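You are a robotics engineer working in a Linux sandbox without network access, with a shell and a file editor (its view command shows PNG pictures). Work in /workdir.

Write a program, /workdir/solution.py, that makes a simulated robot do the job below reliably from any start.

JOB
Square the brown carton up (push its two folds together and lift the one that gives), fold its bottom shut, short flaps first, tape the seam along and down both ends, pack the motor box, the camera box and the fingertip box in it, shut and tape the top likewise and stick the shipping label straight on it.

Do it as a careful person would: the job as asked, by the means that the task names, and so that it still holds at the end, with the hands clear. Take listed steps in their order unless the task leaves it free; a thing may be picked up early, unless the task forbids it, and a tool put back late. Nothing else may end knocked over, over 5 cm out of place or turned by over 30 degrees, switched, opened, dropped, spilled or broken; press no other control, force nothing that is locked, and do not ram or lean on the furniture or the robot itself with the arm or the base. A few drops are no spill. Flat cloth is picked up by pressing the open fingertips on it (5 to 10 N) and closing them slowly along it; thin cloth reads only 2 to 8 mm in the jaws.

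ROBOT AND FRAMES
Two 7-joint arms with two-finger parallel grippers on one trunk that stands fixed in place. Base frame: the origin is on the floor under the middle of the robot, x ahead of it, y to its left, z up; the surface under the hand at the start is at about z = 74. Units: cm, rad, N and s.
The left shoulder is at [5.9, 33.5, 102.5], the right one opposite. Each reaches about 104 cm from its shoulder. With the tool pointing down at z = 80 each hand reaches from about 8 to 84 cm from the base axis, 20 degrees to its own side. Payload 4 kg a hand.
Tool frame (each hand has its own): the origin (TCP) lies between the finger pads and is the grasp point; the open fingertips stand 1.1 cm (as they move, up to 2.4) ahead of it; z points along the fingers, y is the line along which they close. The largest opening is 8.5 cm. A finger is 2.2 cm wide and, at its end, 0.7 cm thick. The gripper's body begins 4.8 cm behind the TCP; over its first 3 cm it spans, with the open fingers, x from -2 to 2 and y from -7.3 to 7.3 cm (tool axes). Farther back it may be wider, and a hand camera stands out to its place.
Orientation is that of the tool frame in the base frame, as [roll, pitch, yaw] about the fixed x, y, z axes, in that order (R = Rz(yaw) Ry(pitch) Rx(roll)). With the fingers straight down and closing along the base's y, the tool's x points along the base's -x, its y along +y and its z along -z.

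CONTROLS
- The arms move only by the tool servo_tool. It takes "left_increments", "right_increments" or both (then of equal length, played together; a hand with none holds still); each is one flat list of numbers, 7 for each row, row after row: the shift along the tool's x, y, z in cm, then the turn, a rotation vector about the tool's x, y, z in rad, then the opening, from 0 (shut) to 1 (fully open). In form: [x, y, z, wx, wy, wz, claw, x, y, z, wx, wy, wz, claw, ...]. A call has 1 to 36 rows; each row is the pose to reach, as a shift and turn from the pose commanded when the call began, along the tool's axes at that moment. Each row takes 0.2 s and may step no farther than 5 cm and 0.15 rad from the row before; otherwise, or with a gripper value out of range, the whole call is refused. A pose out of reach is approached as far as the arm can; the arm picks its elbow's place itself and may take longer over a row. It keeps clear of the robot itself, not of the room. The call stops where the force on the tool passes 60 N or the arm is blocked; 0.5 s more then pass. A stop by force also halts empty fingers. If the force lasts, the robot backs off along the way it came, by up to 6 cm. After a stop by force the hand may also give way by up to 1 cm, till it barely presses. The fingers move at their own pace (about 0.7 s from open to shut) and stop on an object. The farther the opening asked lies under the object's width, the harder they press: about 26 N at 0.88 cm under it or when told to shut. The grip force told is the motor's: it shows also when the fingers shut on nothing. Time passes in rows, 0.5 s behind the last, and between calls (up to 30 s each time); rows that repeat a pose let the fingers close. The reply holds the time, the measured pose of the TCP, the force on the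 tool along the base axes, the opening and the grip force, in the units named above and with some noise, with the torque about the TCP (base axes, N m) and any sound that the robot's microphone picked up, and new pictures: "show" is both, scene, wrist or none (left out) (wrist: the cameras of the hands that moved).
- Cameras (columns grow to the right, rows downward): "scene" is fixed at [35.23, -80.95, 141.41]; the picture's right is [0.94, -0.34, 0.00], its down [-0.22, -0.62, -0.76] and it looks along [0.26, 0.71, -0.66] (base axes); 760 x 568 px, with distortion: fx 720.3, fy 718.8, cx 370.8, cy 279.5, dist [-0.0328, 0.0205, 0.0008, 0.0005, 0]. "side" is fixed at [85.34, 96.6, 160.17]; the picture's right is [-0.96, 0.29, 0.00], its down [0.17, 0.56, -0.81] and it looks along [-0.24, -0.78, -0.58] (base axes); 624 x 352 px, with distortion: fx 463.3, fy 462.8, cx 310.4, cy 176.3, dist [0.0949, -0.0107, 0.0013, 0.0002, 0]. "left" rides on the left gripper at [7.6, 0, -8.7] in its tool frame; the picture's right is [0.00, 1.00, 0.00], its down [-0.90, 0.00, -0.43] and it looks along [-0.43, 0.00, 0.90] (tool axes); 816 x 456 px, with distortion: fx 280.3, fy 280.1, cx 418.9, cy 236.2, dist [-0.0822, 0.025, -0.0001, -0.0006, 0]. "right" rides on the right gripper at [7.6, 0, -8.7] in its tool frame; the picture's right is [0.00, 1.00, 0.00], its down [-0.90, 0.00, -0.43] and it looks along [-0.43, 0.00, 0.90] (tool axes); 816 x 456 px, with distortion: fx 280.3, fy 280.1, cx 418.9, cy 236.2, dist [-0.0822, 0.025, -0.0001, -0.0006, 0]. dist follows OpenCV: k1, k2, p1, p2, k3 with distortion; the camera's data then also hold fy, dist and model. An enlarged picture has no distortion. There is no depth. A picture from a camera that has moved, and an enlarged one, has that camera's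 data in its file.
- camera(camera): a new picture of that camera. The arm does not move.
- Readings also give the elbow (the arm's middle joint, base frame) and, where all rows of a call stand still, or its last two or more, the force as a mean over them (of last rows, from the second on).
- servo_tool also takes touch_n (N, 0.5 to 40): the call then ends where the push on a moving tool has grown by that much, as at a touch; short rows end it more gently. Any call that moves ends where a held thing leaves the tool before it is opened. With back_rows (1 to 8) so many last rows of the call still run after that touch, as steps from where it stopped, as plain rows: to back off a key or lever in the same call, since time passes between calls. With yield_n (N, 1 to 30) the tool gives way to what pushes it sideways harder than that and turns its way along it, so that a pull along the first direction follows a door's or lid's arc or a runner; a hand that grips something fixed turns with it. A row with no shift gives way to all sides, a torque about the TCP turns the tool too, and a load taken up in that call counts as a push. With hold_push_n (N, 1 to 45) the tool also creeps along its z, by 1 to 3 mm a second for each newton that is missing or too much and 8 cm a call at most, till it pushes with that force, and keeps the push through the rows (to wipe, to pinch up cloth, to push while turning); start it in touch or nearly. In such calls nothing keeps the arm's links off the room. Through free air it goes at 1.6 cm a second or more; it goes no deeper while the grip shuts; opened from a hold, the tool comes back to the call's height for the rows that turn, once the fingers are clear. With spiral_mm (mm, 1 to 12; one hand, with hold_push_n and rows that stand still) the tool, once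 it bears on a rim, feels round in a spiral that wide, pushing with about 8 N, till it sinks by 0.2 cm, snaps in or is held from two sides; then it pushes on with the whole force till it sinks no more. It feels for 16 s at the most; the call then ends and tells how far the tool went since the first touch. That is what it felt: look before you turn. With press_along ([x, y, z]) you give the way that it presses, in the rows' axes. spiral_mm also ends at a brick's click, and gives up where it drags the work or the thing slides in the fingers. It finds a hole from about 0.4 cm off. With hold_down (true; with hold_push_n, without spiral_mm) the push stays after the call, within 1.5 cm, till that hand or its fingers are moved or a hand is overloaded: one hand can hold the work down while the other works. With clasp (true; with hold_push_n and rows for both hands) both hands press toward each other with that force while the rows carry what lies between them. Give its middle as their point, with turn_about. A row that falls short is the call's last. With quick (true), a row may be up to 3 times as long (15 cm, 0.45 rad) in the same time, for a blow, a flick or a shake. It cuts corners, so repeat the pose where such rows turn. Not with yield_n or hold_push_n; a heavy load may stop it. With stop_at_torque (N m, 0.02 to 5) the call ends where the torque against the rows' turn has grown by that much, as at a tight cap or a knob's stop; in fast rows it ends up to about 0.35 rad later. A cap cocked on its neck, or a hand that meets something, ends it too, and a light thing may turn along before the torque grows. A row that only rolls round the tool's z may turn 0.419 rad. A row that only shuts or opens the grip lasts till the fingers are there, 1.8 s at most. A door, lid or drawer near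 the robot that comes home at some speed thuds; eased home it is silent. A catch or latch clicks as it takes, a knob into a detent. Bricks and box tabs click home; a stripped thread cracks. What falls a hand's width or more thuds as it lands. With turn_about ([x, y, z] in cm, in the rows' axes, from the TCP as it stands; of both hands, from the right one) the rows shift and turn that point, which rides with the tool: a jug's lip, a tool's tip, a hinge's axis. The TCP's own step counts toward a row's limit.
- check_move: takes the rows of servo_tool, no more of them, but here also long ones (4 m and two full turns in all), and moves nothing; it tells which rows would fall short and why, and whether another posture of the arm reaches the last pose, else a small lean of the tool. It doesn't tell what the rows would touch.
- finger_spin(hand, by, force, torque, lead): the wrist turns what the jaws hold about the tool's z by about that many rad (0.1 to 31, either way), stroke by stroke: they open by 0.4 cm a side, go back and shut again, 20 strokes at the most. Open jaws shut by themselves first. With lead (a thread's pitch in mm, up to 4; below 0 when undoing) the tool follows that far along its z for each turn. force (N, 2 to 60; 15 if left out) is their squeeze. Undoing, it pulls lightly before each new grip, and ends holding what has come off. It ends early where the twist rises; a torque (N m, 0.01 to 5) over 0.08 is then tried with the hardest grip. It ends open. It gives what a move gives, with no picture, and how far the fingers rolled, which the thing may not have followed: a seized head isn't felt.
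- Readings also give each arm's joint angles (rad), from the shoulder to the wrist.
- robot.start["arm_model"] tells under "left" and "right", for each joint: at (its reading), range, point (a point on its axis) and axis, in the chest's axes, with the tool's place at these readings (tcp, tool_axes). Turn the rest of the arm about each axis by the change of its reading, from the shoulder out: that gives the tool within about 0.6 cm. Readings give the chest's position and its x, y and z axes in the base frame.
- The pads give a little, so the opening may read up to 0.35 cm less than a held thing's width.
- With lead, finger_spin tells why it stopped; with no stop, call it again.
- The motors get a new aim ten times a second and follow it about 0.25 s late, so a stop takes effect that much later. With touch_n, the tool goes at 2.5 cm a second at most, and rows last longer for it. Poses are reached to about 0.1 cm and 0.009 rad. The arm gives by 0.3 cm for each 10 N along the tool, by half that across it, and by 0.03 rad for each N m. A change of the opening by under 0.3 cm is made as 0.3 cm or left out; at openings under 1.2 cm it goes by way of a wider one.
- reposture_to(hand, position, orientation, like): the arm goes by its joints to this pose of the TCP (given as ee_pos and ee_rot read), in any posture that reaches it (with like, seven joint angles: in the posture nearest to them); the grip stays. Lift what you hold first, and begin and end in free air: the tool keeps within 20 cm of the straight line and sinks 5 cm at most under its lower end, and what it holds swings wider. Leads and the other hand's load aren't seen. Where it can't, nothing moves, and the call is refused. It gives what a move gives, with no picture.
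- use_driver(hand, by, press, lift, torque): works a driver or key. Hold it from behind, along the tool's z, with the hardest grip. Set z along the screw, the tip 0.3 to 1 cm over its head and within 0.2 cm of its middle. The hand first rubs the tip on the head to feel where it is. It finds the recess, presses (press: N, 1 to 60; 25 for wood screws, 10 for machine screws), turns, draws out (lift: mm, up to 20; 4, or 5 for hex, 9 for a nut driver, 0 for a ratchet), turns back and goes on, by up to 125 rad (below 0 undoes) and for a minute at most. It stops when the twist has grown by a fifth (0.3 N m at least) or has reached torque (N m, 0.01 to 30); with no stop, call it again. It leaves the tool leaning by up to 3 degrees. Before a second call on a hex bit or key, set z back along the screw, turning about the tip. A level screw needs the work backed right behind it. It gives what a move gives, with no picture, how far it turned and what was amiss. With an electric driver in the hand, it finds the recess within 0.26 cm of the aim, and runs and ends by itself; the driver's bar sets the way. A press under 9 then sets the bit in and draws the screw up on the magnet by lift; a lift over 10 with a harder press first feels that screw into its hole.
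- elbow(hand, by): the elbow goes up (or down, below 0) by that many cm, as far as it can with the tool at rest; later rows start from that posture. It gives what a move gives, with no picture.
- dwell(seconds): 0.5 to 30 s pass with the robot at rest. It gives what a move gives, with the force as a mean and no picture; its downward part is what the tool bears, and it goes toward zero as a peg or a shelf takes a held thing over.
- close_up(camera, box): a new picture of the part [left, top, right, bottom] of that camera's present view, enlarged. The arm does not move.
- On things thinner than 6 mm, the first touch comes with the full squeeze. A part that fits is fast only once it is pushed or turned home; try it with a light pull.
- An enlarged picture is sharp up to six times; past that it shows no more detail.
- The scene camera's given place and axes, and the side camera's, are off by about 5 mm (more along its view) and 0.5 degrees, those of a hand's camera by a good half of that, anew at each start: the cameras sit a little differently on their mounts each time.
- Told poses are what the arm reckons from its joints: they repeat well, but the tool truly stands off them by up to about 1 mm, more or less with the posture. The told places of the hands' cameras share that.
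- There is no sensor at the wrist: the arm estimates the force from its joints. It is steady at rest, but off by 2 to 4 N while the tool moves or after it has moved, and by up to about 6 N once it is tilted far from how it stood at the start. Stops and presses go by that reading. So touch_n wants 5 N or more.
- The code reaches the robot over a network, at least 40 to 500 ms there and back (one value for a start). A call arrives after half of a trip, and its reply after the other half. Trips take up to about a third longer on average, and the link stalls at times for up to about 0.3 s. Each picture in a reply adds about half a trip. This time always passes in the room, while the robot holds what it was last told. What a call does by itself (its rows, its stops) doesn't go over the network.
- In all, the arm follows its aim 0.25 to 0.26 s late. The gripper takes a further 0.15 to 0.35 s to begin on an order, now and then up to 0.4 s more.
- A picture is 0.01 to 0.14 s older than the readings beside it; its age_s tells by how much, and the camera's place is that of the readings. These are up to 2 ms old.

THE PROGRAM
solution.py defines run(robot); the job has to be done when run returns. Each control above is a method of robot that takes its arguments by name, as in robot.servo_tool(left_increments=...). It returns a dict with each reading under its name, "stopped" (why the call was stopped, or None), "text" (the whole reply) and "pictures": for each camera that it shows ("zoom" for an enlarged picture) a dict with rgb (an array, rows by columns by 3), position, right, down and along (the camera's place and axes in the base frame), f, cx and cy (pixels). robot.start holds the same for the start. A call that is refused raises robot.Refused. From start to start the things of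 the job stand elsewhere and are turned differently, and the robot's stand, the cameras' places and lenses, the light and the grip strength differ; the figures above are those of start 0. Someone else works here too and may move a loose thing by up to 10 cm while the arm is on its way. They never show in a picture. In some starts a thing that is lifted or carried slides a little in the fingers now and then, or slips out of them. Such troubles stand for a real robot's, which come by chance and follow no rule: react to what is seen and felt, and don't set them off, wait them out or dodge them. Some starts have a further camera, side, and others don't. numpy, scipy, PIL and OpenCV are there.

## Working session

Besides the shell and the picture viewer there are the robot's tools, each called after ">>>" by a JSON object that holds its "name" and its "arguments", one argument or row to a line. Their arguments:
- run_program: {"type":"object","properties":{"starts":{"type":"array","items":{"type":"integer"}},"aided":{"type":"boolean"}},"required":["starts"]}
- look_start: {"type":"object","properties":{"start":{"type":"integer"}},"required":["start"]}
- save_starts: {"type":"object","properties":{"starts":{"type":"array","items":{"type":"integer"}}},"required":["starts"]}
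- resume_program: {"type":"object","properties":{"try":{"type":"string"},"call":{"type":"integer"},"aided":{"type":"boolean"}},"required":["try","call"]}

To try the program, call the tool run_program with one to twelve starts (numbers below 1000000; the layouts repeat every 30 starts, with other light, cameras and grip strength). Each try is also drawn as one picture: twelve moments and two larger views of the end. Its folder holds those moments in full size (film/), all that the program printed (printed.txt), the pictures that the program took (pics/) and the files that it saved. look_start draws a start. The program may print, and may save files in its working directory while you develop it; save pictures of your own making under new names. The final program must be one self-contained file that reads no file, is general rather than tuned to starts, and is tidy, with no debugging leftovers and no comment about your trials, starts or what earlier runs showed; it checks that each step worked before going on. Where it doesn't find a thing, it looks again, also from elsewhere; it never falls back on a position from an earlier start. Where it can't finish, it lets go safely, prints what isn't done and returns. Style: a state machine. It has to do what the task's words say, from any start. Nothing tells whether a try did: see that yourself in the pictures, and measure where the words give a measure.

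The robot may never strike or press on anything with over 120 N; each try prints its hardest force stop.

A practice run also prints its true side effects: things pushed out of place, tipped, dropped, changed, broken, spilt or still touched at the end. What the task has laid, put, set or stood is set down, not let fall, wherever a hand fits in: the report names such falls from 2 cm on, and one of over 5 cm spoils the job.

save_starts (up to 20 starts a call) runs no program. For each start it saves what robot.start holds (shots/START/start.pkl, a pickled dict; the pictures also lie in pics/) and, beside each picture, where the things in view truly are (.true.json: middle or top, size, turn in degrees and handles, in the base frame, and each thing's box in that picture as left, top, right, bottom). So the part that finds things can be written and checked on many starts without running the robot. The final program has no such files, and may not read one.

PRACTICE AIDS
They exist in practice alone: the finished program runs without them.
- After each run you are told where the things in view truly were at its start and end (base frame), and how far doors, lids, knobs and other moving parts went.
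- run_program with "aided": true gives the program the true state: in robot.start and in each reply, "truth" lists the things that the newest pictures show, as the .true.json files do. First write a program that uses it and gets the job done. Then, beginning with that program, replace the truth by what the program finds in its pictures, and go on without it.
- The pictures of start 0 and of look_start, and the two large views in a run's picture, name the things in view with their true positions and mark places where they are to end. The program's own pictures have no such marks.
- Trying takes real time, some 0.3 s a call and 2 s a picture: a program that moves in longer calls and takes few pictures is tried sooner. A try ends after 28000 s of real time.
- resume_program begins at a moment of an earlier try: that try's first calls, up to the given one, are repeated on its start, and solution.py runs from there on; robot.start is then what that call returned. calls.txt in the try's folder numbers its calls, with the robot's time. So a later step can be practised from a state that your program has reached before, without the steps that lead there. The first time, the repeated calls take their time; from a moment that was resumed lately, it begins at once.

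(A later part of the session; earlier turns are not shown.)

```bash
cd /workdir && cat parts/a_base.py parts/b_arm.py
```

```text
"""Erects a flat carton, tapes its bottom, packs three boxes, tapes its top and labels it.

Lengths are in cm, angles in degrees unless they are joint angles, forces in N. The carton's own axes
are u (along the seam, to the robot's left) and v (across the seam, away from the robot).
"""
from collections import Counter, namedtuple
from functools import partial
from itertools import combinations, product

import cv2
import numpy as np
from scipy.optimize import least_squares
from scipy.spatial.transform import Rotation

X, Y, Z = np.eye(3)
HANDS = ("left", "right")
SIDE = {"left": 1, "right": -1}
OTHER = {"left": "right", "right": "left"}
TABLE = 74.0
STROKE = 8.5

# The carton: half sizes to the creases, and the length of a flap.
HALF_U, HALF_V, HALF_WALL, FLAP, BOARD = 11.2, 9.25, 5.05, 9.2, 0.4
SHORT_HINGE, SHUT_TOP, LONG_HALF, SHORT_HALF, FLAT = 4.6, 5.25, 10.3, 8.6, 3.0
BOXES = {"motor box": (8.0, 4.5, 4.0), "camera box": (6.5, 5.0, 3.5), "fingertip box": (9.0, 4.0, 3.0)}
BOX_COLOUR = {"motor box": "blue", "camera box": "red", "fingertip box": "orange"}
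LABEL_LENGTH, LABEL_WIDTH, FEEDER_TOP = 11.4, 9.1, 81.5
# The tape gun's own axes: x from the handle to the roller, y towards the roll, z up as it lies.
GUN_LEVEL = 76.9
ROLL, ROLLER = (3.65, 1.0), np.array([14.15, -5.05, 0.0])


class Trouble(Exception):
    """A step did not work out."""


# ---------------------------------------------------------------------------------------------- geometry

Pose = namedtuple("Pose", "p R opening")
Block = namedtuple("Block", "centre R half")


def sin(degrees):
    return np.sin(np.radians(degrees))


def cos(degrees):
    return np.cos(np.radians(degrees))


def unit(vector):
    return np.asarray(vector, float) / np.linalg.norm(vector)


def rot(axis, degrees):
    return Rotation.from_rotvec(unit(axis) * np.radians(degrees)).as_matrix()


def yawed(degrees):
    c, s = cos(degrees), sin(degrees)
    return np.array([[c, -s, 0], [s, c, 0], [0, 0, 1.0]])


def wrap(degrees, period=360):
    return (degrees + period / 2) % period - period / 2


def turn_between(first, second):
    return Rotation.from_matrix(second @ first.T).as_rotvec()


def aimed(fingers, camera):
    """The orientation with the fingers along one direction and the camera towards the other."""
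    z = unit(fingers)
    x = unit(camera - z * (camera @ z))
    return np.stack([x, np.cross(z, x), z], 1)


def leaning(out, degrees, camera=1):
    """A hand that leans from upright towards `out`, with its camera on that side (1) or opposite (-1)."""
    return aimed(-Z * cos(degrees) - out * sin(degrees), (out * cos(degrees) - Z * sin(degrees)) * camera)


def finger_reach(opening):
    """How far the fingertips stand ahead of the TCP."""
    return np.interp(opening, [0, 0.25, 0.5, 0.75, 1], [2.4, 2.35, 2.15, 1.75, 1.1])


def tips_at(point, R, opening=0.0, short=0.0):
    """The pose that puts the fingertips, or a place `short` behind them, at a point."""
    return Pose(point - R[:, 2] * (finger_reach(opening) - short), R, opening)


def shifted(pose, by):
    return pose._replace(p=pose.p + by)


def opened(pose, opening):
    return pose._replace(opening=opening)


def steps_between(first, second, cm, rad):
    return max(1, int(np.ceil(max(np.linalg.norm(second.p - first.p) / cm,
                                  np.linalg.norm(turn_between(first.R, second.R)) / rad) - 1e-6)))


def between(first, second, count):
    """`count` even steps that lead from one pose to the next."""
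    turn = turn_between(first.R, second.R)
    return [Pose(first.p + (second.p - first.p) * k, Rotation.from_rotvec(turn * k).as_matrix() @ first.R,
                 second.opening) for k in np.arange(1, count + 1) / count]


def densified(path, cm=5.0, rad=0.25):
    return path[:1] + [pose for a, b in zip(path, path[1:]) for pose in between(a, b, steps_between(a, b, cm, rad))]


def block(centre, R, size):
    return Block(np.asarray(centre, float), R, np.asarray(size, float) / 2)


CORNER_SIGNS = np.array(list(product((-1, 1), repeat=3)))


def corners(solid):
    return solid.centre + (CORNER_SIGNS * solid.half) @ solid.R.T


def gap_to_blocks(balls, blocks):
    """The least gap between balls (..., n, 4: centre and radius) and blocks."""
    gap = np.full(balls.shape[:-2], 99.0)
    for solid in blocks:
        out = np.abs((balls[..., :3] - solid.centre) @ solid.R) - solid.half
        distance = np.linalg.norm(np.maximum(out, 0), axis=-1) + np.minimum(out.max(-1), 0)
        gap = np.minimum(gap, (distance - balls[..., 3]).min(-1))
    return gap


def gap_to_balls(balls, others):
    a, b = balls[..., :3], others[..., :3]
    squares = (a ** 2).sum(-1)[..., :, None] + (b ** 2).sum(-1)[..., None, :] - 2 * a @ np.swapaxes(b, -1, -2)
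    return ((np.sqrt(np.maximum(squares, 0)) - others[..., None, :, 3]).min(-1) - balls[..., 3]).min(-1)




# -------------------------------------------------------------------------------------------------- arms

# Balls that cover a hand, in tool axes: x, y when shut, y when open, z when shut, z when open, radius.
FINGER_BALLS = [(x, s * 0.45, s * 4.7, z, z - 1.3, 0.6) for s in (1, -1) for z in (1.85, 0.7, -0.5) for x in (0.55, -0.55)]
HAND_BALLS = np.array(
    FINGER_BALLS
    + [(0, s * shut, s * wide, z, z_wide, r) for s in (1, -1) for shut, wide, z, z_wide, r in (
        (1.3, 5.6, -2.3, -3.0, 1.3), (3.1, 6.1, -4.2, -4.4, 1.4), (4.9, 5.9, -6.2, -6.2, 1.5), (4.6, 5.4, -8.3, -8.3, 1.7),
        (1.6, 1.6, -6.9, -6.9, 2.2))]
    + [(x, y, y, z, z, r) for x, y, z, r in (
        (0, 0, -11.5, 3.9), (0, 0, -15, 3.9), (0, 0, -19, 3.9), (0, 0, -23, 4.1), (0, 0, -27, 4.6), (0, 0, -31, 5.2),
        (-4.1, 1, -9.2, 1.6), (-4.1, -1, -9.2, 1.6), (-4.1, 1, -10.8, 1.6), (-4.1, -1, -10.8, 1.6),
        (8.05, 0, -9.65, 2.1), (5, 0, -11, 1.5), (5.6, 2.7, -14.9, 2.3), (5.6, 0, -14.9, 2.3), (5.6, -2.7, -14.9, 2.3))])
FINGERS = len(FINGER_BALLS)
WRIST = 31.0
NO_LOAD = np.zeros((0, 4))
SWIVELS = np.arange(-80, 81, 20)

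Plan = namedtuple("Plan", "cost index path postures balls")


def hand_balls(p, R, opening, load=NO_LOAD):
    """The balls of hands at poses given as arrays, followed by those of what they hold."""
    x, y_shut, y_open, z_shut, z_open, radius = HAND_BALLS.T
    opening = np.asarray(opening, float)[..., None]
    drawn_in = (finger_reach(0) - finger_reach(opening)) / (finger_reach(0) - finger_reach(1))
    local = np.stack(np.broadcast_arrays(x, y_shut + (y_open - y_shut) * opening, z_shut + (z_open - z_shut) * drawn_in, radius), -1)
    local = np.concatenate([local, np.broadcast_to(load, local.shape[:-2] + load.shape)], -2)
    centres = local[..., :3] @ np.swapaxes(R, -1, -2) + p[..., None, :]
    return np.concatenate([centres, np.broadcast_to(local[..., 3:], centres.shape[:-1] + (1,))], -1)


def crowding(gap, wanted):
    """The cost of a gap that is smaller than wanted; it grows steeply towards contact."""
    return np.maximum(wanted - gap, 0) * 2.0 / wanted + np.maximum(0.8 - gap, 0) * 8


class Arm:
    """Kinematics of one arm, for many postures at a time."""

    def __init__(self, model, chest, chest_axes):
        self.zero, (self.low, self.high) = np.array(model["at"]), np.array(model["range"]).T
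        self.points = np.array(model["point"]) @ chest_axes + chest
        self.axes = np.array([unit(axis) for axis in model["axis"]]) @ chest_axes
        self.tcp = np.array(model["tcp"]) @ chest_axes + chest
        self.tool = Rotation.from_matrix((np.array(model["tool_axes"]) @ chest_axes).T).as_matrix()
        self.cross = [np.cross(np.eye(3), axis) for axis in self.axes]
        self.shoulder = self.points[1]
        _, (self.upright,), (points,), (axes,) = self.forward(np.zeros((1, 7)))
        self.signs, self.lengths = np.sign(axes[:, 1] + axes[:, 2]), np.diff(points[[1, 3, 5], 2])
        self.column = np.array([[*(self.shoulder - Z * drop), 6.5] for drop in (0, 8, 16, 24)])

    def forward(self, q):
        R, shift, points, axes = np.broadcast_to(np.eye(3), (len(q), 3, 3)), 0, [], []
        for point, axis, K, angle in zip(self.points, self.axes, self.cross, (q - self.zero).T[:, :, None, None]):
            points.append(R @ point + shift)
            axes.append(R @ axis)
            R = R @ (np.eye(3) + np.sin(angle) * K + (1 - np.cos(angle)) * (K @ K))
            shift = points[-1] - R @ point
        return R @ self.tcp + shift, R @ self.tool, np.stack(points, 1), np.stack(axes, 1)

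    def solve(self, p, R, q, rounds):
        """Leads postures to poses by least joint motion, away from the limits; also tells which arrive."""
        for done in range(rounds + 1):
            tcp, tool, points, axes = self.forward(q)
            error = np.c_[(p - tcp) / 30, Rotation.from_matrix(R @ tool.transpose(0, 2, 1)).as_rotvec()]
            size = np.linalg.norm(error, axis=1, keepdims=True)
            if done == rounds:
                return q, size[:, 0] < 0.008
            J = np.concatenate([np.cross(axes, tcp[:, None] - points) / 30, axes], 2)
            inverse = J @ np.linalg.inv(J.transpose(0, 2, 1) @ J + 1e-3 * np.eye(6))
            pull = 0.2 * (np.maximum(self.low + 0.3 - q, 0) - np.maximum(q + 0.3 - self.high, 0))
            wanted = error * np.minimum(1, 0.4 / np.maximum(size, 1e-9)) - np.einsum("nij,ni->nj", J, pull)
            q = np.clip(q + pull + np.einsum("nij,nj->ni", inverse, wanted), self.low, self.high)

    def guesses(self, p, R):
        """Rough postures (poses, 4 * swivels, 7) for poses, with the elbow swung by each of SWIVELS from straight up."""
        upper, lower = self.lengths
        span = (p - R[:, :, 2] * WRIST - self.shoulder)[:, None]
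        length = np.linalg.norm(span, axis=-1, keepdims=True)
        along = span / length
        aside = np.cross(along, Z) / np.maximum(np.linalg.norm(along[..., :2], axis=-1, keepdims=True), 1e-6)
        out = np.cross(aside, along) * cos(SWIVELS)[:, None] + aside * sin(SWIVELS)[:, None]
        rise = np.arccos(np.clip((upper ** 2 + length ** 2 - lower ** 2) / (2 * upper * length), -1, 1))
        bend = np.arccos(np.clip((length ** 2 - upper ** 2 - lower ** 2) / (2 * upper * lower), -1, 1))

        def link(angle):
            x, z = along * np.sin(angle) - out * np.cos(angle), along * np.cos(angle) + out * np.sin(angle)
            return np.stack([x, np.cross(z, x), z], -1)

        def both_ways(M):
            angles = np.stack([np.arctan2(M[..., 1, 2], M[..., 0, 2]), np.arccos(np.clip(M[..., 2, 2], -1, 1)),
                               np.arctan2(M[..., 2, 1], -M[..., 2, 0])], -1)
            return angles, wrap(angles * [1, -1, 1] + [np.pi, 0, np.pi], 2 * np.pi)

        wrists = both_ways(np.swapaxes(link(rise - bend), -1, -2) @ (R @ self.upright.T)[:, None])
        return np.concatenate([np.concatenate([shoulder, bend + 0 * out[..., :1], wrist], -1)
                               for shoulder in both_ways(link(rise)) for wrist in wrists], 1) * self.signs

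    def follow(self, p, R, chosen, present):
        """The different ways to follow the chosen ones of some paths: each way's path number and its postures."""
        q = self.guesses(p[chosen, 0], R[chosen, 0])
        index, q = np.repeat(chosen, q.shape[1]), q.reshape(-1, 7)
        index, q = np.r_[index, chosen], np.vstack([q, self.solve(p[chosen, 0], R[chosen, 0], np.tile(present, (len(chosen), 1)), 12)[0]])
        usual = ((q >= self.low) & (q <= self.high)).all(1) & (np.abs(q[:, 0]) < np.where(q[:, 1] > 0, 2.1, 1.1)) & (q[:, 1] > -0.8)
        index, q = index[usual], q[usual]
        q, arrived = self.solve(p[index, 0], R[index, 0], q, 4)
        index, postures = index[arrived], q[arrived][:, None]
        for step in range(1, p.shape[1]):
            if len(index):
                q, arrived = self.solve(p[index, step], R[index, step], postures[:, -1], 4)
                index, postures = index[arrived], np.concatenate([postures, q[:, None]], 1)[arrived]
        return index, postures

    def balls(self, q, opening, load=NO_LOAD):
        """The balls of the hand, its load, the forearm and the upper arm."""
        tcp, tool, points, _ = self.forward(q.reshape(-1, 7))
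        shares = np.linspace(0.2, 1, 5)[:, None]
        wrist, elbow, shoulder = (points[:, joint, None] for joint in (5, 3, 1))
        links = np.concatenate([wrist + (elbow - wrist) * shares, elbow + (shoulder - elbow) * shares], 1)
        balls = np.concatenate([hand_balls(tcp, tool, np.broadcast_to(opening, q.shape[:-1]).ravel(), load),
                                np.concatenate([links, np.full(links.shape[:2] + (1,), 5.4)], 2)], 1)
        return balls.reshape(q.shape[:-1] + balls.shape[1:])

    def strain(self, q):
        """The cost of postures near a joint limit, with a straight wrist, or with the elbow low."""
        margin = np.minimum(q - self.low, self.high - q).min(-1)
        return (np.maximum(0.35 - margin, 0) * 8 + np.maximum(0.1 - margin, 0) * 40
                + np.maximum(0.3 - np.abs(q[..., 5]), 0) * 4 + np.maximum(q[..., 1] - 1.5, 0) * 3)


class Rig:
    """Moves the two arms: plans postures for paths, travels between them and plays the paths."""

    def __init__(self, robot):
        self.robot, self.reading, self.sounds = robot, robot.start, []
        chest = np.array(self.reading["chest position"], float), np.array(self.reading["chest axes"], float)
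        self.arms = {hand: Arm(robot.start["arm_model"][hand], *chest) for hand in HANDS}
        self.aim = {hand: self.pose(hand) for hand in HANDS}
        self.load, self.random = dict.fromkeys(HANDS, NO_LOAD), np.random.default_rng(0)

    def note(self, reply):
        if "left_ee_pos" in reply:
            self.reading = reply
        self.sounds += [line for line in reply.get("text", "").split("\n") if line.startswith("heard")]
        return reply

    def width(self, hand):
        return self.reading[hand + "_gripper_width"]

    def force(self, hand):
        return np.array(self.reading[hand + "_force"], float)

    def posture(self, hand):
        return np.array(self.reading[hand + "_joint angles"], float)

    def pose(self, hand):
        return Pose(np.array(self.reading[hand + "_ee_pos"], float), Rotation.from_euler("xyz", self.reading[hand + "_ee_rot"]).as_matrix(),
                    float(np.clip(self.width(hand) / STROKE, 0, 1)))

    def balls(self, hand, load=NO_LOAD):
        return self.arms[hand].balls(self.posture(hand), self.pose(hand).opening, load)

    def resync(self, hand):
        self.aim[hand] = opened(self.pose(hand), self.aim[hand].opening)

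    def move(self, paths, cm=4.0, rad=0.14, rest=0, **options):
        """Plays paths of equally many poses, {hand: poses}, together. Returns why it ended early, or None."""
        rows = {hand: [self.aim[hand]] for hand in paths}
        for poses in zip(*paths.values()):
            count = max(steps_between(rows[hand][-1], pose, cm, rad) for hand, pose in zip(paths, poses))
            for hand, pose in zip(paths, poses):
                rows[hand] += between(rows[hand][-1], pose, count)
        rows = {hand: poses[1:] + poses[-1:] * rest for hand, poses in rows.items()}
        for first in range(0, len(next(iter(rows.values()))), 36):
            part = {hand: poses[first:first + 36] for hand, poses in rows.items()}
            increments = {hand + "_increments": self.increments(self.aim[hand], poses) for hand, poses in part.items()}
            stopped = self.note(self.robot.servo_tool(**increments, **options))["stopped"]
            for hand, poses in part.items():
                self.aim[hand], pose = poses[-1], self.pose(hand)
                give = 0.6 + 0.1 * np.linalg.norm(self.force(hand))
                if not stopped and steps_between(pose, poses[-1], give, 0.06 + give / 15) > 1:
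                    stopped = f"the {hand} hand fell short"
            if stopped:
                for hand in HANDS:
                    self.resync(hand)
                return stopped
        return None

    @staticmethod
    def increments(start, poses):
        return [float(value) for pose in poses for value in (
            *(pose.p - start.p) @ start.R, *turn_between(start.R, pose.R) @ start.R, np.clip(pose.opening, 0, 1))]

    def play(self, paths, **options):
        """Like move, for paths that must be played to their end."""
        stopped = self.move(paths, **options)
        if stopped:
            raise Trouble(stopped)

    def release(self, paths, **options):
        """Like play, for hands that let go of something, which is reported as a stop."""
        for _ in range(2):
            stopped = self.move(paths, **options)
            if not stopped or "left the tool" not in stopped:
                break
        if stopped:
            raise Trouble(stopped)

    def wait(self, seconds):
        self.note(self.robot.dwell(seconds=seconds))

    def grip(self, hand, opening):
        self.move({hand: [opened(self.aim[hand], opening)]}, rest=2)
        return self.width(hand)

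    # Planning

    def room(self, hand, balls, blocks):
        """The gap between an arm and the blocks, the table, and the two columns."""
        gap = np.minimum(gap_to_blocks(balls, blocks), (balls[..., FINGERS:, 2] - balls[..., FINGERS:, 3]).min(-1) - TABLE + 0.8)
        gap = np.minimum(gap, gap_to_balls(balls[..., FINGERS:, :], self.arms[OTHER[hand]].column) - 1.5)
        return np.minimum(gap, gap_to_balls(balls[..., FINGERS:-10, :], self.arms[hand].column) - 1.5)

    def rate(self, hand, options, blocks, load=NO_LOAD, beside=None, tried=24):
        """Plans for options (cost, path) with equally many poses: one for each posture that can follow, best first.

        beside holds balls that the other arm takes up meanwhile.
        """
        arm = self.arms[hand]
        dense = [path[:1] + [pose for a, b in zip(path, path[1:]) for pose in between(a, b, 3)] for _, path in options]
        p, R, opening = (np.array([[pose[field] for pose in path] for path in dense], float) for field in range(3))
        costs = np.array([cost for cost, _ in options], float)
        reach = np.linalg.norm(p - R[..., 2] * WRIST - arm.shoulder, axis=-1)
        rough = (costs + crowding(gap_to_blocks(hand_balls(p, R, opening), blocks).min(1), 3)
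                 + np.maximum(reach.max(1) - 70, 0) + np.maximum(27 - reach.min(1), 0))
        if beside is not None:
            rough += crowding(gap_to_balls(hand_balls(p[:, -1], R[:, -1], opening[:, -1]), beside), 3)
        index, postures = arm.follow(p, R, np.argsort(rough)[:tried], self.posture(hand))
        if not len(index):
            return []
        balls = arm.balls(postures, opening[index], load)
        gap = self.room(hand, balls, blocks).min(1)
        if beside is not None:
            gap = np.minimum(gap, np.min([gap_to_balls(balls[:, step], beside) for step in range(0, balls.shape[1], 3)], 0) - 0.3)
        total = costs[index] + crowding(gap, 3) + arm.strain(postures).max(1) + 0.06 * np.abs(postures[:, 0] - self.posture(hand)).sum(1)
        return [Plan(total[k], index[k], options[index[k]][1], postures[k], balls[k]) for k in np.argsort(total) if gap[k] > 0]

    def plan(self, hand, options, blocks, **more):
        plans = self.rate(hand, options, blocks, **more)
        if not plans:
            raise Trouble(f"the {hand} arm has no way to do it")
        return plans[0]

    @staticmethod
    def pair(plans):
        """The best two plans, one for each hand, that keep the arms apart when they are played together."""
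        least, best = np.inf, None
        for right in varied(plans["right"]):
            lefts = [left for left in plans["left"][:150] if left.cost + right.cost < least]
            if lefts:
                gaps = gap_to_balls(np.array([left.balls[::-2] for left in lefts]), right.balls[::-2]).min(1)
                costs = [left.cost for left in lefts] + crowding(gaps - 1, 4) + np.where(gaps > 0.3, 0, np.inf)
                if costs.min() + right.cost < least:
                    least, best = costs.min() + right.cost, {"left": lefts[costs.argmin()]._replace(cost=costs.min()), "right": right}
        if best is None:
            raise Trouble("the two arms have no way to do it")
        return best

    def plan_both(self, options, blocks, **more):
        return self.pair({hand: self.rate(hand, options[hand], blocks, self.load[hand], **more) for hand in HANDS})

    # Travelling

    def route(self, hand, goal, blocks):
        """Postures that lead by straight joint motions to a goal posture, well clear of everything; or None."""
        arm, start, other = self.arms[hand], self.posture(hand), self.balls(OTHER[hand], self.load[OTHER[hand]])

        def gaps(postures):
            balls = arm.balls(postures, self.pose(hand).opening, self.load[hand])
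            return np.minimum(self.room(hand, balls, blocks), gap_to_balls(balls[..., FINGERS::2, :], other[FINGERS::2]) - 1.5)

        least = min(2.0, gaps(np.array([start, goal])).min() - 0.3)
        shares = np.linspace(0, 1, 12)[:, None]
        ends = arm.forward(np.array([start, goal]))
        for spread, count in ((0, 1), (0.1, 40), (0.3, 100), (0.6, 200), (0.4, 300), (0.8, 300), (1.1, 300)):
            vias = start + (goal - start) * np.array([[1 / 3], [2 / 3]]) + np.zeros((count, 1, 1))
            if spread:
                vias = start + (goal - start) * np.sort(self.random.uniform(-0.1, 1.1, (count, 2, 1)), 1)
                vias += self.random.normal(size=(count, 1, 7)) * spread + self.random.normal(size=(count, 2, 7)) * spread / 3
                for k, height in enumerate((6, 12, 20)):
                    vias[k] = arm.solve(ends[0] + Z * height, ends[1], np.array([start, goal]), 8)[0]
            stops = np.concatenate([np.tile(start, (count, 1, 1)), np.clip(vias, arm.low + 0.1, arm.high - 0.1), np.tile(goal, (count, 1, 1))], 1)
            legs = np.diff(stops, axis=1)
            gap = gaps(stops[:, :3, None] + legs[:, :, None] * shares).reshape(count, -1)
            cost = np.abs(legs).max(2).sum(1) + 2 * np.maximum(4 - gap, 0).mean(1) + 1000 * (gap.min(1) < least)
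            if cost.min() < 1000:
                return list(stops[cost.argmin()]) if spread else [start, goal]
        return None

    def swing(self, hand, start, goal, depth=0):
        """One straight joint motion, in pieces where the tool would bow too far for a single call."""
        tcp, tool, _, _ = self.arms[hand].forward(np.linspace(start, goal, 9))
        bow = np.linalg.norm(tcp - np.linspace(tcp[0], tcp[-1], 9), axis=1).max()
        if depth >= 3 or (bow < 16 and tcp[:, 2].min() > min(tcp[0, 2], tcp[-1, 2]) - 3.5):
            try:
                stopped = self.note(self.robot.reposture_to(hand=hand, position=tcp[-1].tolist(), like=goal.tolist(),
                                                            orientation=Rotation.from_matrix(tool[-1]).as_euler("xyz").tolist()))["stopped"]
                self.resync(hand)
                if stopped:
                    raise Trouble(stopped)
                return
            except self.robot.Refused as refusal:
                if depth >= 3:
                    raise Trouble(str(refusal))
        self.swing(hand, start, (start + goal) / 2, depth + 1)
        self.swing(hand, (start + goal) / 2, goal, depth + 1)

    def travel(self, hand, plan, blocks):
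        """Brings a hand to the start of its plan; False if the way is barred."""
        stops = self.route(hand, plan.postures[0], blocks)
        for start, goal in zip(stops or [], (stops or [])[1:]):
            if np.abs(goal - start).max() > 0.02:
                self.swing(hand, start, goal)
        return stops is not None

    def park(self, hand, blocks):
        """Takes an arm out of the other's way, to its own side."""
        options = [(0, [Pose(np.array([x, SIDE[hand] * 46.0, 112]), aimed(-Z, yawed(turn) @ X), self.aim[hand].opening)])
                   for x in (36, 42) for turn in range(0, 360, 90)]
        if not self.travel(hand, self.plan(hand, options, blocks, load=self.load[hand]), blocks):
            raise Trouble(f"the {hand} arm cannot get out of the way")

    def begin(self, plans, blocks, settle=True):
        """Brings the hands to the starts of their plans, {hand: plan}; an arm that is in the way yields."""
        def hindered(hand):
            needed = plans[hand].balls[:1] if len(plans) > 1 else plans[hand].balls
            return gap_to_balls(needed, self.balls(OTHER[hand], self.load[OTHER[hand]])).min() < 4

        waiting = sorted(plans, key=hindered)
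        for hand in waiting:
            yields = hand == waiting[0]
            if yields and hindered(hand) or not self.travel(hand, plans[hand], blocks):
                if yields:
                    self.park(OTHER[hand], blocks)
                if not self.travel(hand, plans[hand], blocks):
                    raise Trouble(f"the {hand} arm finds no way there")
        if settle:
            self.play({hand: plan.path[:1] for hand, plan in plans.items()})


def varied(plans, each=4, most=12):
    """The best plans, with only a few postures for each option."""
    counts, kept = {}, []
    for plan in plans:
        counts[plan.index] = counts.get(plan.index, 0) + 1
        if counts[plan.index] <= each:
            kept.append(plan)
    return kept[:most]


def cost_of(*planners):
    """The summed cost of the plans that some functions make, each as a dict; endless if one finds no way."""
    try:
        return sum(plan.cost for planner in planners for plan in planner().values())
    except Trouble:
        return np.inf


def best_place(places, rough, cost_at, tries, good):
    """The least cost of some places and its row. They are tried by their rough costs, till one is good enough."""
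    rough, spurned, best = np.array(rough), np.zeros(len(places)), (np.inf, None)
    for tried in range(min(3 * tries, len(places))):
        row = (rough + spurned).argmin()
        if rough[row] + good / 2 > best[0] or (tried >= tries and best[0] < 2 * good):
            break
        cost = cost_at(places[row])
        best = min(best, (rough[row] + cost, row), key=lambda pair: pair[0])
        if cost < good:
            break
        spurned += 2 * np.exp(-(((places - places[row]) / [4, 5, 8, 3][:places.shape[1]]) ** 2).sum(1))
        spurned[row] = np.inf
    return best
```

```bash
cd /workdir && cat parts/c_vision.py parts/d_things.py
```

```text
# ------------------------------------------------------------------------------------------------ vision

TABLE_COLOUR = np.array([103.5, 123.0, 150.0])


def ramp(value, low, high):
    return np.clip((value - low) / (high - low), 0, 1)


class View:
    """An undistorted picture of a hand camera, with per-pixel evidence for the colours of the job's things."""

    def __init__(self, picture, robot_balls):
        self.K = np.array([[picture["f"], 0, picture["cx"]], [0, picture.get("fy", picture["f"]), picture["cy"]], [0, 0, 1]])
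        self.rgb = cv2.undistort(np.ascontiguousarray(picture["rgb"]), self.K, np.array(picture.get("dist", np.zeros(5)), float))
        self.told = np.array(picture["position"], float), np.stack([picture[k] for k in ("right", "down", "along")], 1)
        self.robot_balls = robot_balls
        self.calibrate(np.zeros(6), np.ones(3))

    def place(self, mount):
        """Takes the camera's offset on its mount: a shift and a turn, in its own axes."""
        position, axes = self.told
        self.position, self.axes = position + axes @ mount[:3], axes @ Rotation.from_rotvec(mount[3:]).as_matrix()

    def calibrate(self, mount, gain):
        self.place(mount)
        self.gain, self.maps = gain, {}

    def project(self, points):
        local = (points - self.position) @ self.axes
        return local[:, :2] / np.maximum(local[:, 2:], 1.5) * self.K[[0, 1], [0, 1]] + self.K[:2, 2]

    def rays(self, pixels):
        flat = (np.asarray(pixels, float) - self.K[:2, 2]) / self.K[[0, 1], [0, 1]]
        rays = np.c_[flat, np.ones(len(flat))] @ self.axes.T
        return rays / np.linalg.norm(rays, axis=1, keepdims=True)

    def on_level(self, pixels, level):
        rays = self.rays(pixels)
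        return self.position + rays * (level - self.position[2]) / np.minimum(rays[:, 2:], -1e-3)

    def free(self):
        """1 where no part of the robot is in the way."""
        if "free" not in self.maps:
            free = np.ones(self.rgb.shape[:2], np.uint8)
            for ball in self.robot_balls:
                ray = ball[:3] - self.position
                if ray @ self.axes[:, 2] > ball[3] + 1:
                    rim = aimed(ray, np.array([0.6, 0.48, 0.64]))[:, :2] @ np.array([cos(np.arange(0, 360, 30)), sin(np.arange(0, 360, 30))])
                    outline = self.project(ball[:3] + rim.T * (ball[3] * 1.15 + 0.25))
                    cv2.fillConvexPoly(free, np.clip(outline, -3000, 3000).astype(np.int32), 0)
            self.maps["free"] = free
        return self.maps["free"]

    def colour(self, names):
        """How well each pixel fits one of some named colours, from 0 to 1; grey never counts more than half."""
        if "white" not in self.maps:
            r, g, b = cv2.split(cv2.GaussianBlur(self.rgb.astype(np.float32), (0, 0), 0.7) * self.gain.astype(np.float32) + 5)
            rg, gb = np.log(r / g), np.log(g / b)
            warm = ramp(rg + gb, 0.18, 0.34) * ramp(rg, 0.06, 0.13)
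            red = ramp(r - g, 22, 42) * ramp(rg - 2 * gb, -0.08, 0.05)
            orange = np.maximum(ramp(r - b, 85, 105) * ramp(rg, 0.18, 0.25), ramp(rg, 0.33, 0.4)) * ramp(gb, 0.12, 0.22) * (1 - red)
            blue = np.maximum(ramp(b - g, 34, 44), ramp(gb, -0.27, -0.34) * ramp(b - g, 18, 26))
            self.maps.update(
                red=red, orange=orange, brown=warm * (1 - red) * (1 - orange) * ramp(gb, 0.9, 0.7), blue=blue,
                white=ramp(np.minimum(np.minimum(r, g), b), 125, 160) * ramp(np.abs(rg + gb), 0.24, 0.14),
                table=ramp(rg + gb, -0.16, -0.26) * (1 - blue), grey=0.5 * ramp(np.abs(rg + gb), 0.2, 0.12), warmth=rg + gb, light=np.log(g))
        if names not in self.maps:
            self.maps[names] = np.minimum(sum(self.maps[name] for name in names.split()), 1)
        return self.maps[names]

    def sample(self, image, points, hiding=()):
        """The values of a map at points in space; NaN where they are out of sight."""
        pixels = self.project(points).astype(np.float32)
        pixels[(points - self.position) @ self.axes[:, 2] < 2] = -9
        padded = np.pad(pixels, ((0, -len(pixels) % 256), (0, 0))).reshape(-1, 256, 2)
        masked = np.where(self.unhidden(hiding), image, np.nan).astype(np.float32)
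        return cv2.remap(masked, padded, None, cv2.INTER_LINEAR, borderValue=np.nan).ravel()[:len(points)]

    def painted(self, parts, window):
        """An image of a window (left, top, right, bottom) with each part's number, from 1 on, where it shows."""
        image = np.zeros((window[3] - window[1], window[2] - window[0]), np.uint8)
        for number, outlines in enumerate(parts, 1):
            for outline in outlines:
                cv2.fillConvexPoly(image, cv2.convexHull((np.clip(outline - window[:2], -3000, 3000) * 16).astype(np.int32)), number, shift=4)
        return image

    def outlines(self, solids):
        """The pixels of the corners of those convex solids (n, corners, 3) that lie ahead."""
        ahead = ((solids - self.position) @ self.axes[:, 2]).max(1) > 2
        return self.project(solids.reshape(-1, 3)).reshape(len(solids), -1, 2)[ahead]

    def unhidden(self, blocks):
        """1 where neither the robot nor one of the blocks is in the picture."""
        if not blocks:
            return self.free()
        solids = np.array([corners(solid) for solid in blocks])
        return self.free() * (self.painted([self.outlines(solids)], np.array([0, 0, *self.rgb.shape[1::-1]])) == 0)


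def colour_gain(views):
    """The gains that give the bench, the bluest large surface, its usual colour in a camera's pictures."""
    pixels = np.vstack([cv2.blur(view.rgb, (5, 5))[::4, ::4].reshape(-1, 3) for view in views]) + 1.0
    pixels = pixels[pixels.max(1) > 45]
    blueness = np.log(pixels[:, 2] / pixels[:, 0])
    return TABLE_COLOUR / np.median(pixels[np.abs(blueness - np.percentile(blueness, 90)) < 0.08], 0)


def find_mounts(views):
    """Each hand camera's offset on its mount, from features seen in several pictures; views is {hand: views}."""
    detector, matcher = cv2.SIFT_create(contrastThreshold=0.015, enable_precise_upscale=True), cv2.BFMatcher()
    seen = [(HANDS.index(hand), view, *detector.detectAndCompute(cv2.cvtColor(view.rgb, cv2.COLOR_RGB2GRAY), view.free()))
            for hand in HANDS for view in views[hand]]
    pairs = []
    for first, second in combinations([item for item in seen if len(item[2]) > 1], 2):
        matches = [best for best, rival in matcher.knnMatch(first[3], second[3], 2) if best.distance < 0.8 * rival.distance]
        if matches and np.linalg.norm(first[1].position - second[1].position) > 5:
            pairs.append([(first[0], first[1], np.array([first[2][match.queryIdx].pt for match in matches])),
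                          (second[0], second[1], np.array([second[2][match.trainIdx].pt for match in matches]))])

    def crossings(mounts, pair):
        for camera, view, _ in pair:
            view.place(mounts[6 * camera:6 * camera + 6])
        (a, along_a), (b, along_b) = ((view.position, view.rays(pixels)) for _, view, pixels in pair)
        normal = np.cross(along_a, along_b)
        size = np.maximum(np.linalg.norm(normal, axis=1), 1e-6)
        depth = np.einsum("ij,ij->i", np.cross(b - a, along_b), normal) / size ** 2
        return normal @ (b - a) / size, a + along_a * depth[:, None]

    def misses(mounts):
        prior = mounts / np.tile([0.3] * 3 + [0.005] * 3, 2)
        return np.concatenate([crossings(mounts, pair)[0] / 0.15 for pair in pairs] + [prior] * 2)

    mounts = np.zeros(12)
    for tolerance in (1.5, 0.45):
        for pair in pairs:
            miss, point = crossings(mounts, pair)
            good = (np.abs(miss) < tolerance) & (point[:, 2] > TABLE - 2) & (point[:, 2] < TABLE + 28) & (np.abs(point[:, 0] - 50) < 45)
            pair[:] = [(camera, view, pixels[good]) for camera, view, pixels in pair]
        mounts = least_squares(misses, mounts, loss="soft_l1", x_scale=np.tile([1] * 3 + [0.02] * 3, 2)).x
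    return {hand: mounts[6 * camera:6 * camera + 6] for camera, hand in enumerate(HANDS)}


# A shape is a list of parts, painted in their order: (colours, convex solids as an array of corners).
Place = namedtuple("Place", "x y yaw")
GRID = 0.5
GRID_X, GRID_Y = np.arange(10, 95, GRID), np.arange(-95, 55, GRID)


def from_above(views, colours, level, hiding=()):
    """A map of a level over the bench: how well each spot fits the colours, by the views that show it."""
    x, y = np.meshgrid(GRID_X, GRID_Y)
    points = np.c_[x.ravel(), y.ravel(), np.full(x.size, level)]
    samples = np.array([view.sample(view.colour(colours), points, hiding) for view in views])
    return (np.nansum(samples, 0) / (np.isfinite(samples).sum(0) + 0.3)).reshape(x.shape).astype(np.float32)


def search(views, level, patches, yaws, hiding=()):
    """The best score and place of a flat pattern; patches are (colours, weight, outline in the thing's own x, y)."""
    maps = {colours: from_above(views, colours, level, hiding) for colours in {patch[0] for patch in patches}}
    half = int(max(np.linalg.norm(outline, axis=1).max() for _, _, outline in patches) / GRID) + 1
    best = None
    for yaw in yaws:
        score = 0
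        for colours, weight, outline in patches:
            kernel = np.zeros((2 * half + 1,) * 2, np.float32)
            cv2.fillConvexPoly(kernel, ((outline @ yawed(yaw)[:2, :2].T / GRID + half) * 16).astype(np.int32), 1, shift=4)
            score = score + weight * cv2.filter2D(maps[colours], -1, kernel / kernel.sum(), borderType=cv2.BORDER_CONSTANT)
        row, column = np.unravel_index(score.argmax(), score.shape)
        if best is None or score[row, column] > best[0]:
            best = score[row, column], Place(GRID_X[column], GRID_Y[row], float(yaw))
    return best


def rectangle(length, width, x=0.0, y=0.0):
    return np.array([[1, 1], [-1, 1], [-1, -1], [1, -1]]) * [length / 2, width / 2] + [x, y]


def disc(radius, x=0.0, y=0.0):
    angles = np.arange(0, 360, 20)
    return np.c_[x + radius * cos(angles), y + radius * sin(angles)]


def prism(outline, low, high):
    return np.vstack([np.c_[outline, np.full(len(outline), level)] for level in (low, high)])


def placed(shape, origin, R):
    return [(colours, np.asarray(solids) @ R.T + origin) for colours, solids in shape]


class Match:
    """Compares shapes with pictures: a pixel counts for a shape if it has the colour expected, else against it."""

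    def __init__(self, views, shape_of, hiding=()):
        self.views, self.shape_of = views, shape_of
        self.masks, self.weights = [view.unhidden(hiding) for view in views], {}

    def tally(self, state):
        """The sum of the pixels' votes, and the number of pixels that voted."""
        shape, votes, voters = self.shape_of(state), 0.0, 0.0
        for k, view in enumerate(self.views):
            parts = [view.outlines(solids) for _, solids in shape]
            pixels = np.vstack([part.reshape(-1, 2) for part in parts] + [np.zeros((0, 2))])
            if not len(pixels):
                continue
            size = view.rgb.shape[1::-1]
            window = np.r_[np.clip(pixels.min(0) - 1, 0, size), np.clip(pixels.max(0) + 2, 0, size)].astype(int)
            if window[2] > window[0] and window[3] > window[1]:
                image, crop = view.painted(parts, window), np.s_[window[1]:window[3], window[0]:window[2]]
                for number, (colours, _) in enumerate(shape, 1):
                    if (k, colours) not in self.weights:
                        self.weights[k, colours] = ((2 * view.colour(colours) - 1) * self.masks[k]).astype(np.float32)
                    inside = (image == number).view(np.uint8)
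                    votes += cv2.mean(self.weights[k, colours][crop], inside)[0] * cv2.countNonZero(inside)
                    voters += cv2.countNonZero(inside & self.masks[k][crop])
        return votes, voters

    def agreement(self, state):
        """The share of the shape's visible pixels that have the colours expected; 0 if hardly any are visible."""
        votes, voters = self.tally(state)
        return 0.5 + 0.5 * votes / voters if voters > 150 else 0.0

    def fit(self, state, steps, halvings=5, hold=0.0):
        """Climbs from a state to the best one near by; steps is {field: first step}. Leaving costs `hold` votes a step."""
        fields, first = list(steps), np.array(list(steps.values()), float)
        origin = np.array([getattr(state, field) for field in fields], float)

        def moved(by):
            return state._replace(**dict(zip(fields, origin + by * first)))

        def worth(by):
            return self.tally(moved(by))[0] - hold * np.abs(by).sum()

        at = np.zeros(len(fields))
        best = worth(at)
        for size in 0.5 ** np.arange(halvings + 1):
            for _ in range(8):
                before = at
                for step in np.eye(len(fields)) * size:
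                    for sign in (1, -1):
                        value = worth(at + sign * step)
                        if value > best:
                            at, best = at + sign * step, value
                            break
                if at is before:
                    break
                value = worth(2 * at - before)
                if value > best:
                    at, best = 2 * at - before, value
        return moved(at)


# ------------------------------------------------------------------------------------------------ things

class Carton(namedtuple("Carton", "x y yaw roll skew left right near far sealed")):
    """The carton on the bench. It rolls about u: 0 lying with its bottom to the robot, 90 bottom up, 270 top up.

    skew is the angle between its walls. left and right (the short flaps), near and far are the angles, from straight
    to shut at 90, of the flaps at the end being worked on: the bottom, or the top once the bottom is sealed.
    """

    @property
    def u(self):
        return yawed(self.yaw)[:, 1]

    @property
    def v(self):
        return yawed(self.yaw)[:, 0]

    @property
    def centre(self):
        return np.array([self.x, self.y, self.boards()[0][:4, 2].mean()])

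    def at(self, u=0.0, v=0.0, up=0.0):
        return self.centre + self.u * u + self.v * v + Z * up

    def folded(self, short, long):
        return self._replace(left=short, right=short, near=long, far=long)

    def moved_to(self, place):
        return self._replace(x=place[0], y=place[1], yaw=place[2])

    def boards(self):
        """Centres, axes and half sizes of the four walls and eight flaps."""
        rise = sin(self.skew)
        half_u, half_v, slant = HALF_U - 0.2 * (1 - rise), HALF_V - 0.15 * (1 - rise), Z * rise - Y * cos(self.skew)
        across = Y * rise + Z * cos(self.skew)
        middles = np.array([-slant * half_v, slant * half_v, Y * half_u, -Y * half_u])
        along, outward = np.array([Y, Y, slant, slant]), np.array([-Z, Z, across, -across])
        worked = np.array([*(self.near, self.far)[::-1 if self.sealed else 1], self.left, self.right])
        centres, axes = [middles], [np.stack([np.tile(X, (4, 1)), along, outward], 2)]
        halves = [[(HALF_WALL, half + BOARD / 2 * rise, BOARD / 2) for half in (half_u, half_u, half_v, half_v)]]
        for end, angles in ((-X, np.full(4, 90) if self.sealed else worked), (X, worked if self.sealed else np.zeros(4))):
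            c, s = cos(angles)[:, None], sin(angles)[:, None]
            flap = end * c - outward * s
            centres.append(middles + end * np.array([[HALF_WALL], [HALF_WALL], [SHORT_HINGE], [SHORT_HINGE]]) + flap * FLAP / 2)
            axes.append(np.stack([flap, along, outward * c + end * s], 2))
            halves.append([(FLAP / 2, half, BOARD / 2) for half in (LONG_HALF, LONG_HALF, SHORT_HALF, SHORT_HALF)])
        R = yawed(self.yaw) @ rot(Y, self.roll)
        centres, axes, halves = np.vstack(centres) @ R.T, R @ np.vstack(axes), np.vstack(halves)
        lowest = (centres[:, 2] - (np.abs(axes[:, 2]) * halves).sum(1)).min()
        return centres + [self.x, self.y, TABLE - lowest], axes, halves

    def blocks(self):
        return [Block(*board) for board in zip(*self.boards())]

    def solids(self):
        centres, axes, halves = self.boards()
        return centres[:, None] + (CORNER_SIGNS * halves[:, None]) @ axes.transpose(0, 2, 1)

    def bounds(self):
        """One block round all of it."""
        points = self.solids().reshape(-1, 3) @ yawed(self.yaw)
        return block(yawed(self.yaw) @ (points.min(0) + points.max(0)) / 2, yawed(self.yaw), np.ptp(points, axis=0))

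    def shape(self):
        return [("brown orange", self.solids())]

    def gaps(self, places, blocks):
        """The least gap to the blocks, and the x nearest to the robot, were it to stand at places (n, 3)."""
        centres, axes, halves = self.moved_to((0, 0, 0)).boards()
        mesh = np.array(list(product((-1, 0, 1), np.linspace(-1, 1, 8), (0,))))
        points = (centres[:, None] + (mesh * halves[:, None]) @ axes.transpose(0, 2, 1)).reshape(-1, 3)
        points = np.array([points @ yawed(yaw).T + [x, y, 0] for x, y, yaw in places])
        return gap_to_blocks(np.concatenate([points, np.full(points.shape[:2] + (1,), 0.4)], 2), blocks), points[..., 0].min(1)


def frame_of(place, level):
    return np.array([place.x, place.y, level]), yawed(place.yaw)


def box_shape(name):
    colours = BOX_COLOUR[name].replace("orange", "orange brown") + " white grey"
    return [(colours, [CORNER_SIGNS * np.array(BOXES[name]) / 2])]


GUN_SHAPE = [("red", [prism(rectangle(12.8, 2.0, -8.8, -1.75), -1.5, 1.5)]),
             ("orange brown", [prism(disc(5.4, *ROLL), -2.4, 2.4)]),
             ("red", [prism(disc(3.65, *ROLL), 2.4, 2.4)])]
LABEL_SHAPE = [("white grey", [prism(rectangle(LABEL_LENGTH, LABEL_WIDTH), 0, 0)])]

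# For each thing on the bench: the height of its own origin, its shape, and the blocks (centre, size) that cover it.
Kind = namedtuple("Kind", "level shape blocks")
KINDS = {name: Kind(TABLE + size[2] / 2, box_shape(name), [((0, 0, 0), size)]) for name, size in BOXES.items()}
KINDS["gun"] = Kind(GUN_LEVEL, GUN_SHAPE, [((*ROLL, 0), (10.4, 10.4, 5.8)), ((-8.8, -1.75, 0), (12.8, 2, 3)), ((12, -3, 0), (7, 6.5, 5.4))])
KINDS["label"] = Kind(FEEDER_TOP, LABEL_SHAPE, [((0, 0, 0), (LABEL_LENGTH, LABEL_WIDTH, 0.1))])
KINDS["feeder"] = Kind(FEEDER_TOP, None, [((2.9, 0, -3.75), (11.4, 11.8, 7.5))])
KINDS["tape roll"] = Kind(TABLE + 1.25, None, [((0, 0, 0), (10.6, 7, 2.5)), ((0, 0, 0), (7, 10.6, 2.5))])


def blocks_of(name, place):
    origin, R = frame_of(place, KINDS[name].level)
    return [block(origin + R @ np.array(centre), R, size) for centre, size in KINDS[name].blocks]


def spot(name, views, hiding=(), raised=0.0):
    """Searches the bench for a box, the gun or the label, raised above its usual level; None if it is not seen."""
    if name == "gun":
        level, yaws = GUN_LEVEL + 2, range(0, 360, 10)
        patches = [("red", 0.5, disc(3.4, *ROLL)), ("orange brown", 0.6, disc(5.4, *ROLL)), ("red", 0.4, rectangle(12, 2, -8.8, -1.75)),
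                   ("red white", -0.3, disc(8, *ROLL))]
    elif name == "label":
        level, yaws = FEEDER_TOP, range(-85, 90, 5)
        patches = [("white", 2.6, rectangle(LABEL_LENGTH, LABEL_WIDTH)), ("white", -2.6, rectangle(LABEL_LENGTH + 5, LABEL_WIDTH + 5))]
    else:
        (length, width, height), colour = BOXES[name], BOX_COLOUR[name]
        level, yaws = TABLE + height, range(0, 180, 10)
        patches = [(colour, 2, rectangle(length, width)), (colour + " white", 1, rectangle(length, width)),
                   ("white", 1, rectangle(length, 0.35 * width)), (colour + " white", -2.5, rectangle(length + 3, width + 3)),
                   (colour, -1, rectangle(length, 0.35 * width))]
    score, place = search(views, level + raised, patches, yaws, hiding)
    return place if score > 0.5 else None


def find(name, views, hiding=(), raised=0.0):
    """Like spot, with the thing's outline then fitted to the pictures."""
    kind, place = KINDS[name], spot(name, views, hiding, raised)
    if place is None:
        return None
    match = Match(views, lambda at: placed(kind.shape, *frame_of(at, kind.level + raised)), hiding)
    place = match.fit(place, {"x": 0.8, "y": 0.8, "yaw": 6}, 4)
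    return place if match.agreement(place) > 0.58 else None


def find_tape_roll(views):
    score, place = search(views, TABLE + 2, [("blue", 2.4, disc(5.6)), ("blue", -1.4, disc(3.4)), ("blue white", -1, disc(8))], [0])
    return place if score > 0.3 else None


def find_flat_carton(views, hiding):
    size = 2 * (HALF_WALL + FLAP), 2 * (HALF_U + HALF_V)
    _, place = search(views, TABLE + 1, [("brown", 1, rectangle(*size))], range(-80, 90, 10), hiding)
    match = Match(views, Carton.shape, hiding)
    carton = match.fit(Carton(*place, 0, FLAT, 0, 0, 0, 0, False), {"x": 1, "y": 1, "yaw": 4})
    return carton if match.agreement(carton) > 0.85 else None


def find_bench(views):
    """The bench's front edge, and the blocks that stand for the leaflet and for everything round the bench."""
    patches = [("white", 1, rectangle(4, 42, 2)), ("table", 0.5, rectangle(3, 50, -1.5)), ("white", -1, rectangle(3, 50, -1.5)),
               ("table", 0.25, rectangle(4, 5, 2, 23.5)), ("table", 0.25, rectangle(4, 5, 2, -23.5))]
    score, leaflet = search(views, TABLE, patches, range(-21, 22, 3))
    covered = from_above(views, "table", TABLE)[np.abs(GRID_Y - leaflet.y) < 55].mean(0)
    rise = (covered[4:] - covered[:-4])[GRID_X[4:] < leaflet.x - 30]
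    if score < 0.6 or rise.max(initial=0) < 0.15:
        return None
    return bench_of(GRID_X[4 + np.argmax(rise > rise.max() / 2)], leaflet)


Bench = namedtuple("Bench", "front blocks")
MAST = block((-4.5, 0, 125), np.eye(3), (7, 7, 110))


def bench_of(front, leaflet):
    """The leaflet and the wall are kept clear of, and so is what stands behind the leaflet's foot or beside the bench."""
    foot, R = frame_of(leaflet, TABLE)
    low = [((foot[0] + 36, 0), (60, 300)), ((front + 40, foot[1] + 114), (80, 80)), ((front + 40, foot[1] - 92), (80, 80))]
    return Bench(front, [block(foot + R @ [5.4, 0, 13.1], R @ rot(Y, 20), (1.2, 42, 28.4)),
                         block((foot[0] + 52, 0, 120), np.eye(3), (60, 300, 120)), MAST,
                         *(block((*centre, TABLE + 6), np.eye(3), (*size, 13)) for centre, size in low)])


def short_flap_angle(views, carton, side):
    """The angle of a short bottom flap that is too far in for the outline to tell: its free edge stands out against the dark inside."""
    angles, hinge = np.arange(50, 122, 2.0), carton.at(side * HALF_U, up=SHORT_HINGE)
    edges = hinge + (Z * cos(angles)[:, None] - carton.u * side * sin(angles)[:, None]) * FLAP
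    points, contrast = (edges[:, None] + carton.v * np.arange(-6, 6.1)[:, None]).reshape(-1, 3), 1
    for view in views:
        aside = np.cross(points - view.position, carton.v)
        aside *= 0.4 * np.sign(((hinge - points) * aside).sum(1, keepdims=True)) / np.linalg.norm(aside, axis=1, keepdims=True)
        step = view.sample(view.colour("light"), points + aside) - view.sample(view.colour("light"), points - aside)
        contrast = contrast * (0.1 + np.maximum(np.median(np.nan_to_num(step).reshape(len(angles), -1), 1), 0))
    return angles[np.convolve(contrast, [1, 2, 1], "same").argmax()]


def tape_contrasts(views, carton, end=Z):
    """How much warmer the seam's line is than the board beside it: down the right wall, along an end, down the left wall."""
    line = [(-11.45, -2.7), (-11.45, -1.3), *((u, 0.05) for u in (-9, -6, -3, 0, 3, 6, 9)), (11.45, -1.3), (11.45, -2.7)]
    across, contrasts = np.arange(-7, 7.1, 0.25), []
    for u, out in line:
        point = carton.at(u) + end * (SHUT_TOP + out)
        normal = end if out > 0 else carton.u * np.sign(u)
        seen = [view.sample(view.colour("warmth"), point + np.cross(carton.u, end) * across[:, None])
                for view in views if unit(view.position - point) @ normal > 0.15]
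        found = [np.median(row[np.abs(across) < 1.6]) - np.median(row[np.abs(across) > 4]) for row in seen if np.isfinite(row).all()]
        contrasts.append(max(found, key=abs, default=np.nan))
    return np.array(contrasts)


def as_tape_tells(views, carton):
    """The half-taped carton has the same outline on whichever side it lies, so the tape on its walls has to tell."""
    def contrast(guess):
        legs = tape_contrasts(views, guess, yawed(guess.yaw) @ rot(Y, guess.roll) @ -X)[[0, 1, -2, -1]]
        return np.nan_to_num(legs).mean()

    rolled = [carton._replace(roll=roll) for roll in (90, 0, -90)]
    best = max((guess.moved_to((*(guess.centre + carton.bounds().centre - guess.bounds().centre)[:2], guess.yaw)) for guess in rolled), key=contrast)
    return best if contrast(best) > contrast(carton) + 0.15 else carton


def tape_shows(views, carton):
    """Whether the tape shows on both ends and all along the seam; None if the pictures do not tell."""
    contrasts = tape_contrasts(views, carton)
    if (contrasts < 0.17).any():
        return False
    return True if np.isfinite(contrasts[[0, -1]]).all() and np.isnan(contrasts).sum() < 4 else None


def label_on(views, carton):
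    """The label's place on the shut carton's top; None if it is not there."""
    top, R = carton.at(up=SHUT_TOP), yawed(carton.yaw)
    match = Match(views, lambda at: placed(LABEL_SHAPE, *frame_of(at, top[2])))
    label = match.fit(Place(*carton.at(v=3.6)[:2], carton.yaw + 90), {"x": 1.5, "y": 1.5, "yaw": 10})
    inside = np.abs((frame_of(label, 0)[0] - top) @ R)[:2] < [HALF_V - LABEL_WIDTH / 2 + 0.5, HALF_U - LABEL_LENGTH / 2]
    return label if inside.all() and match.agreement(label) > 0.8 else None
```

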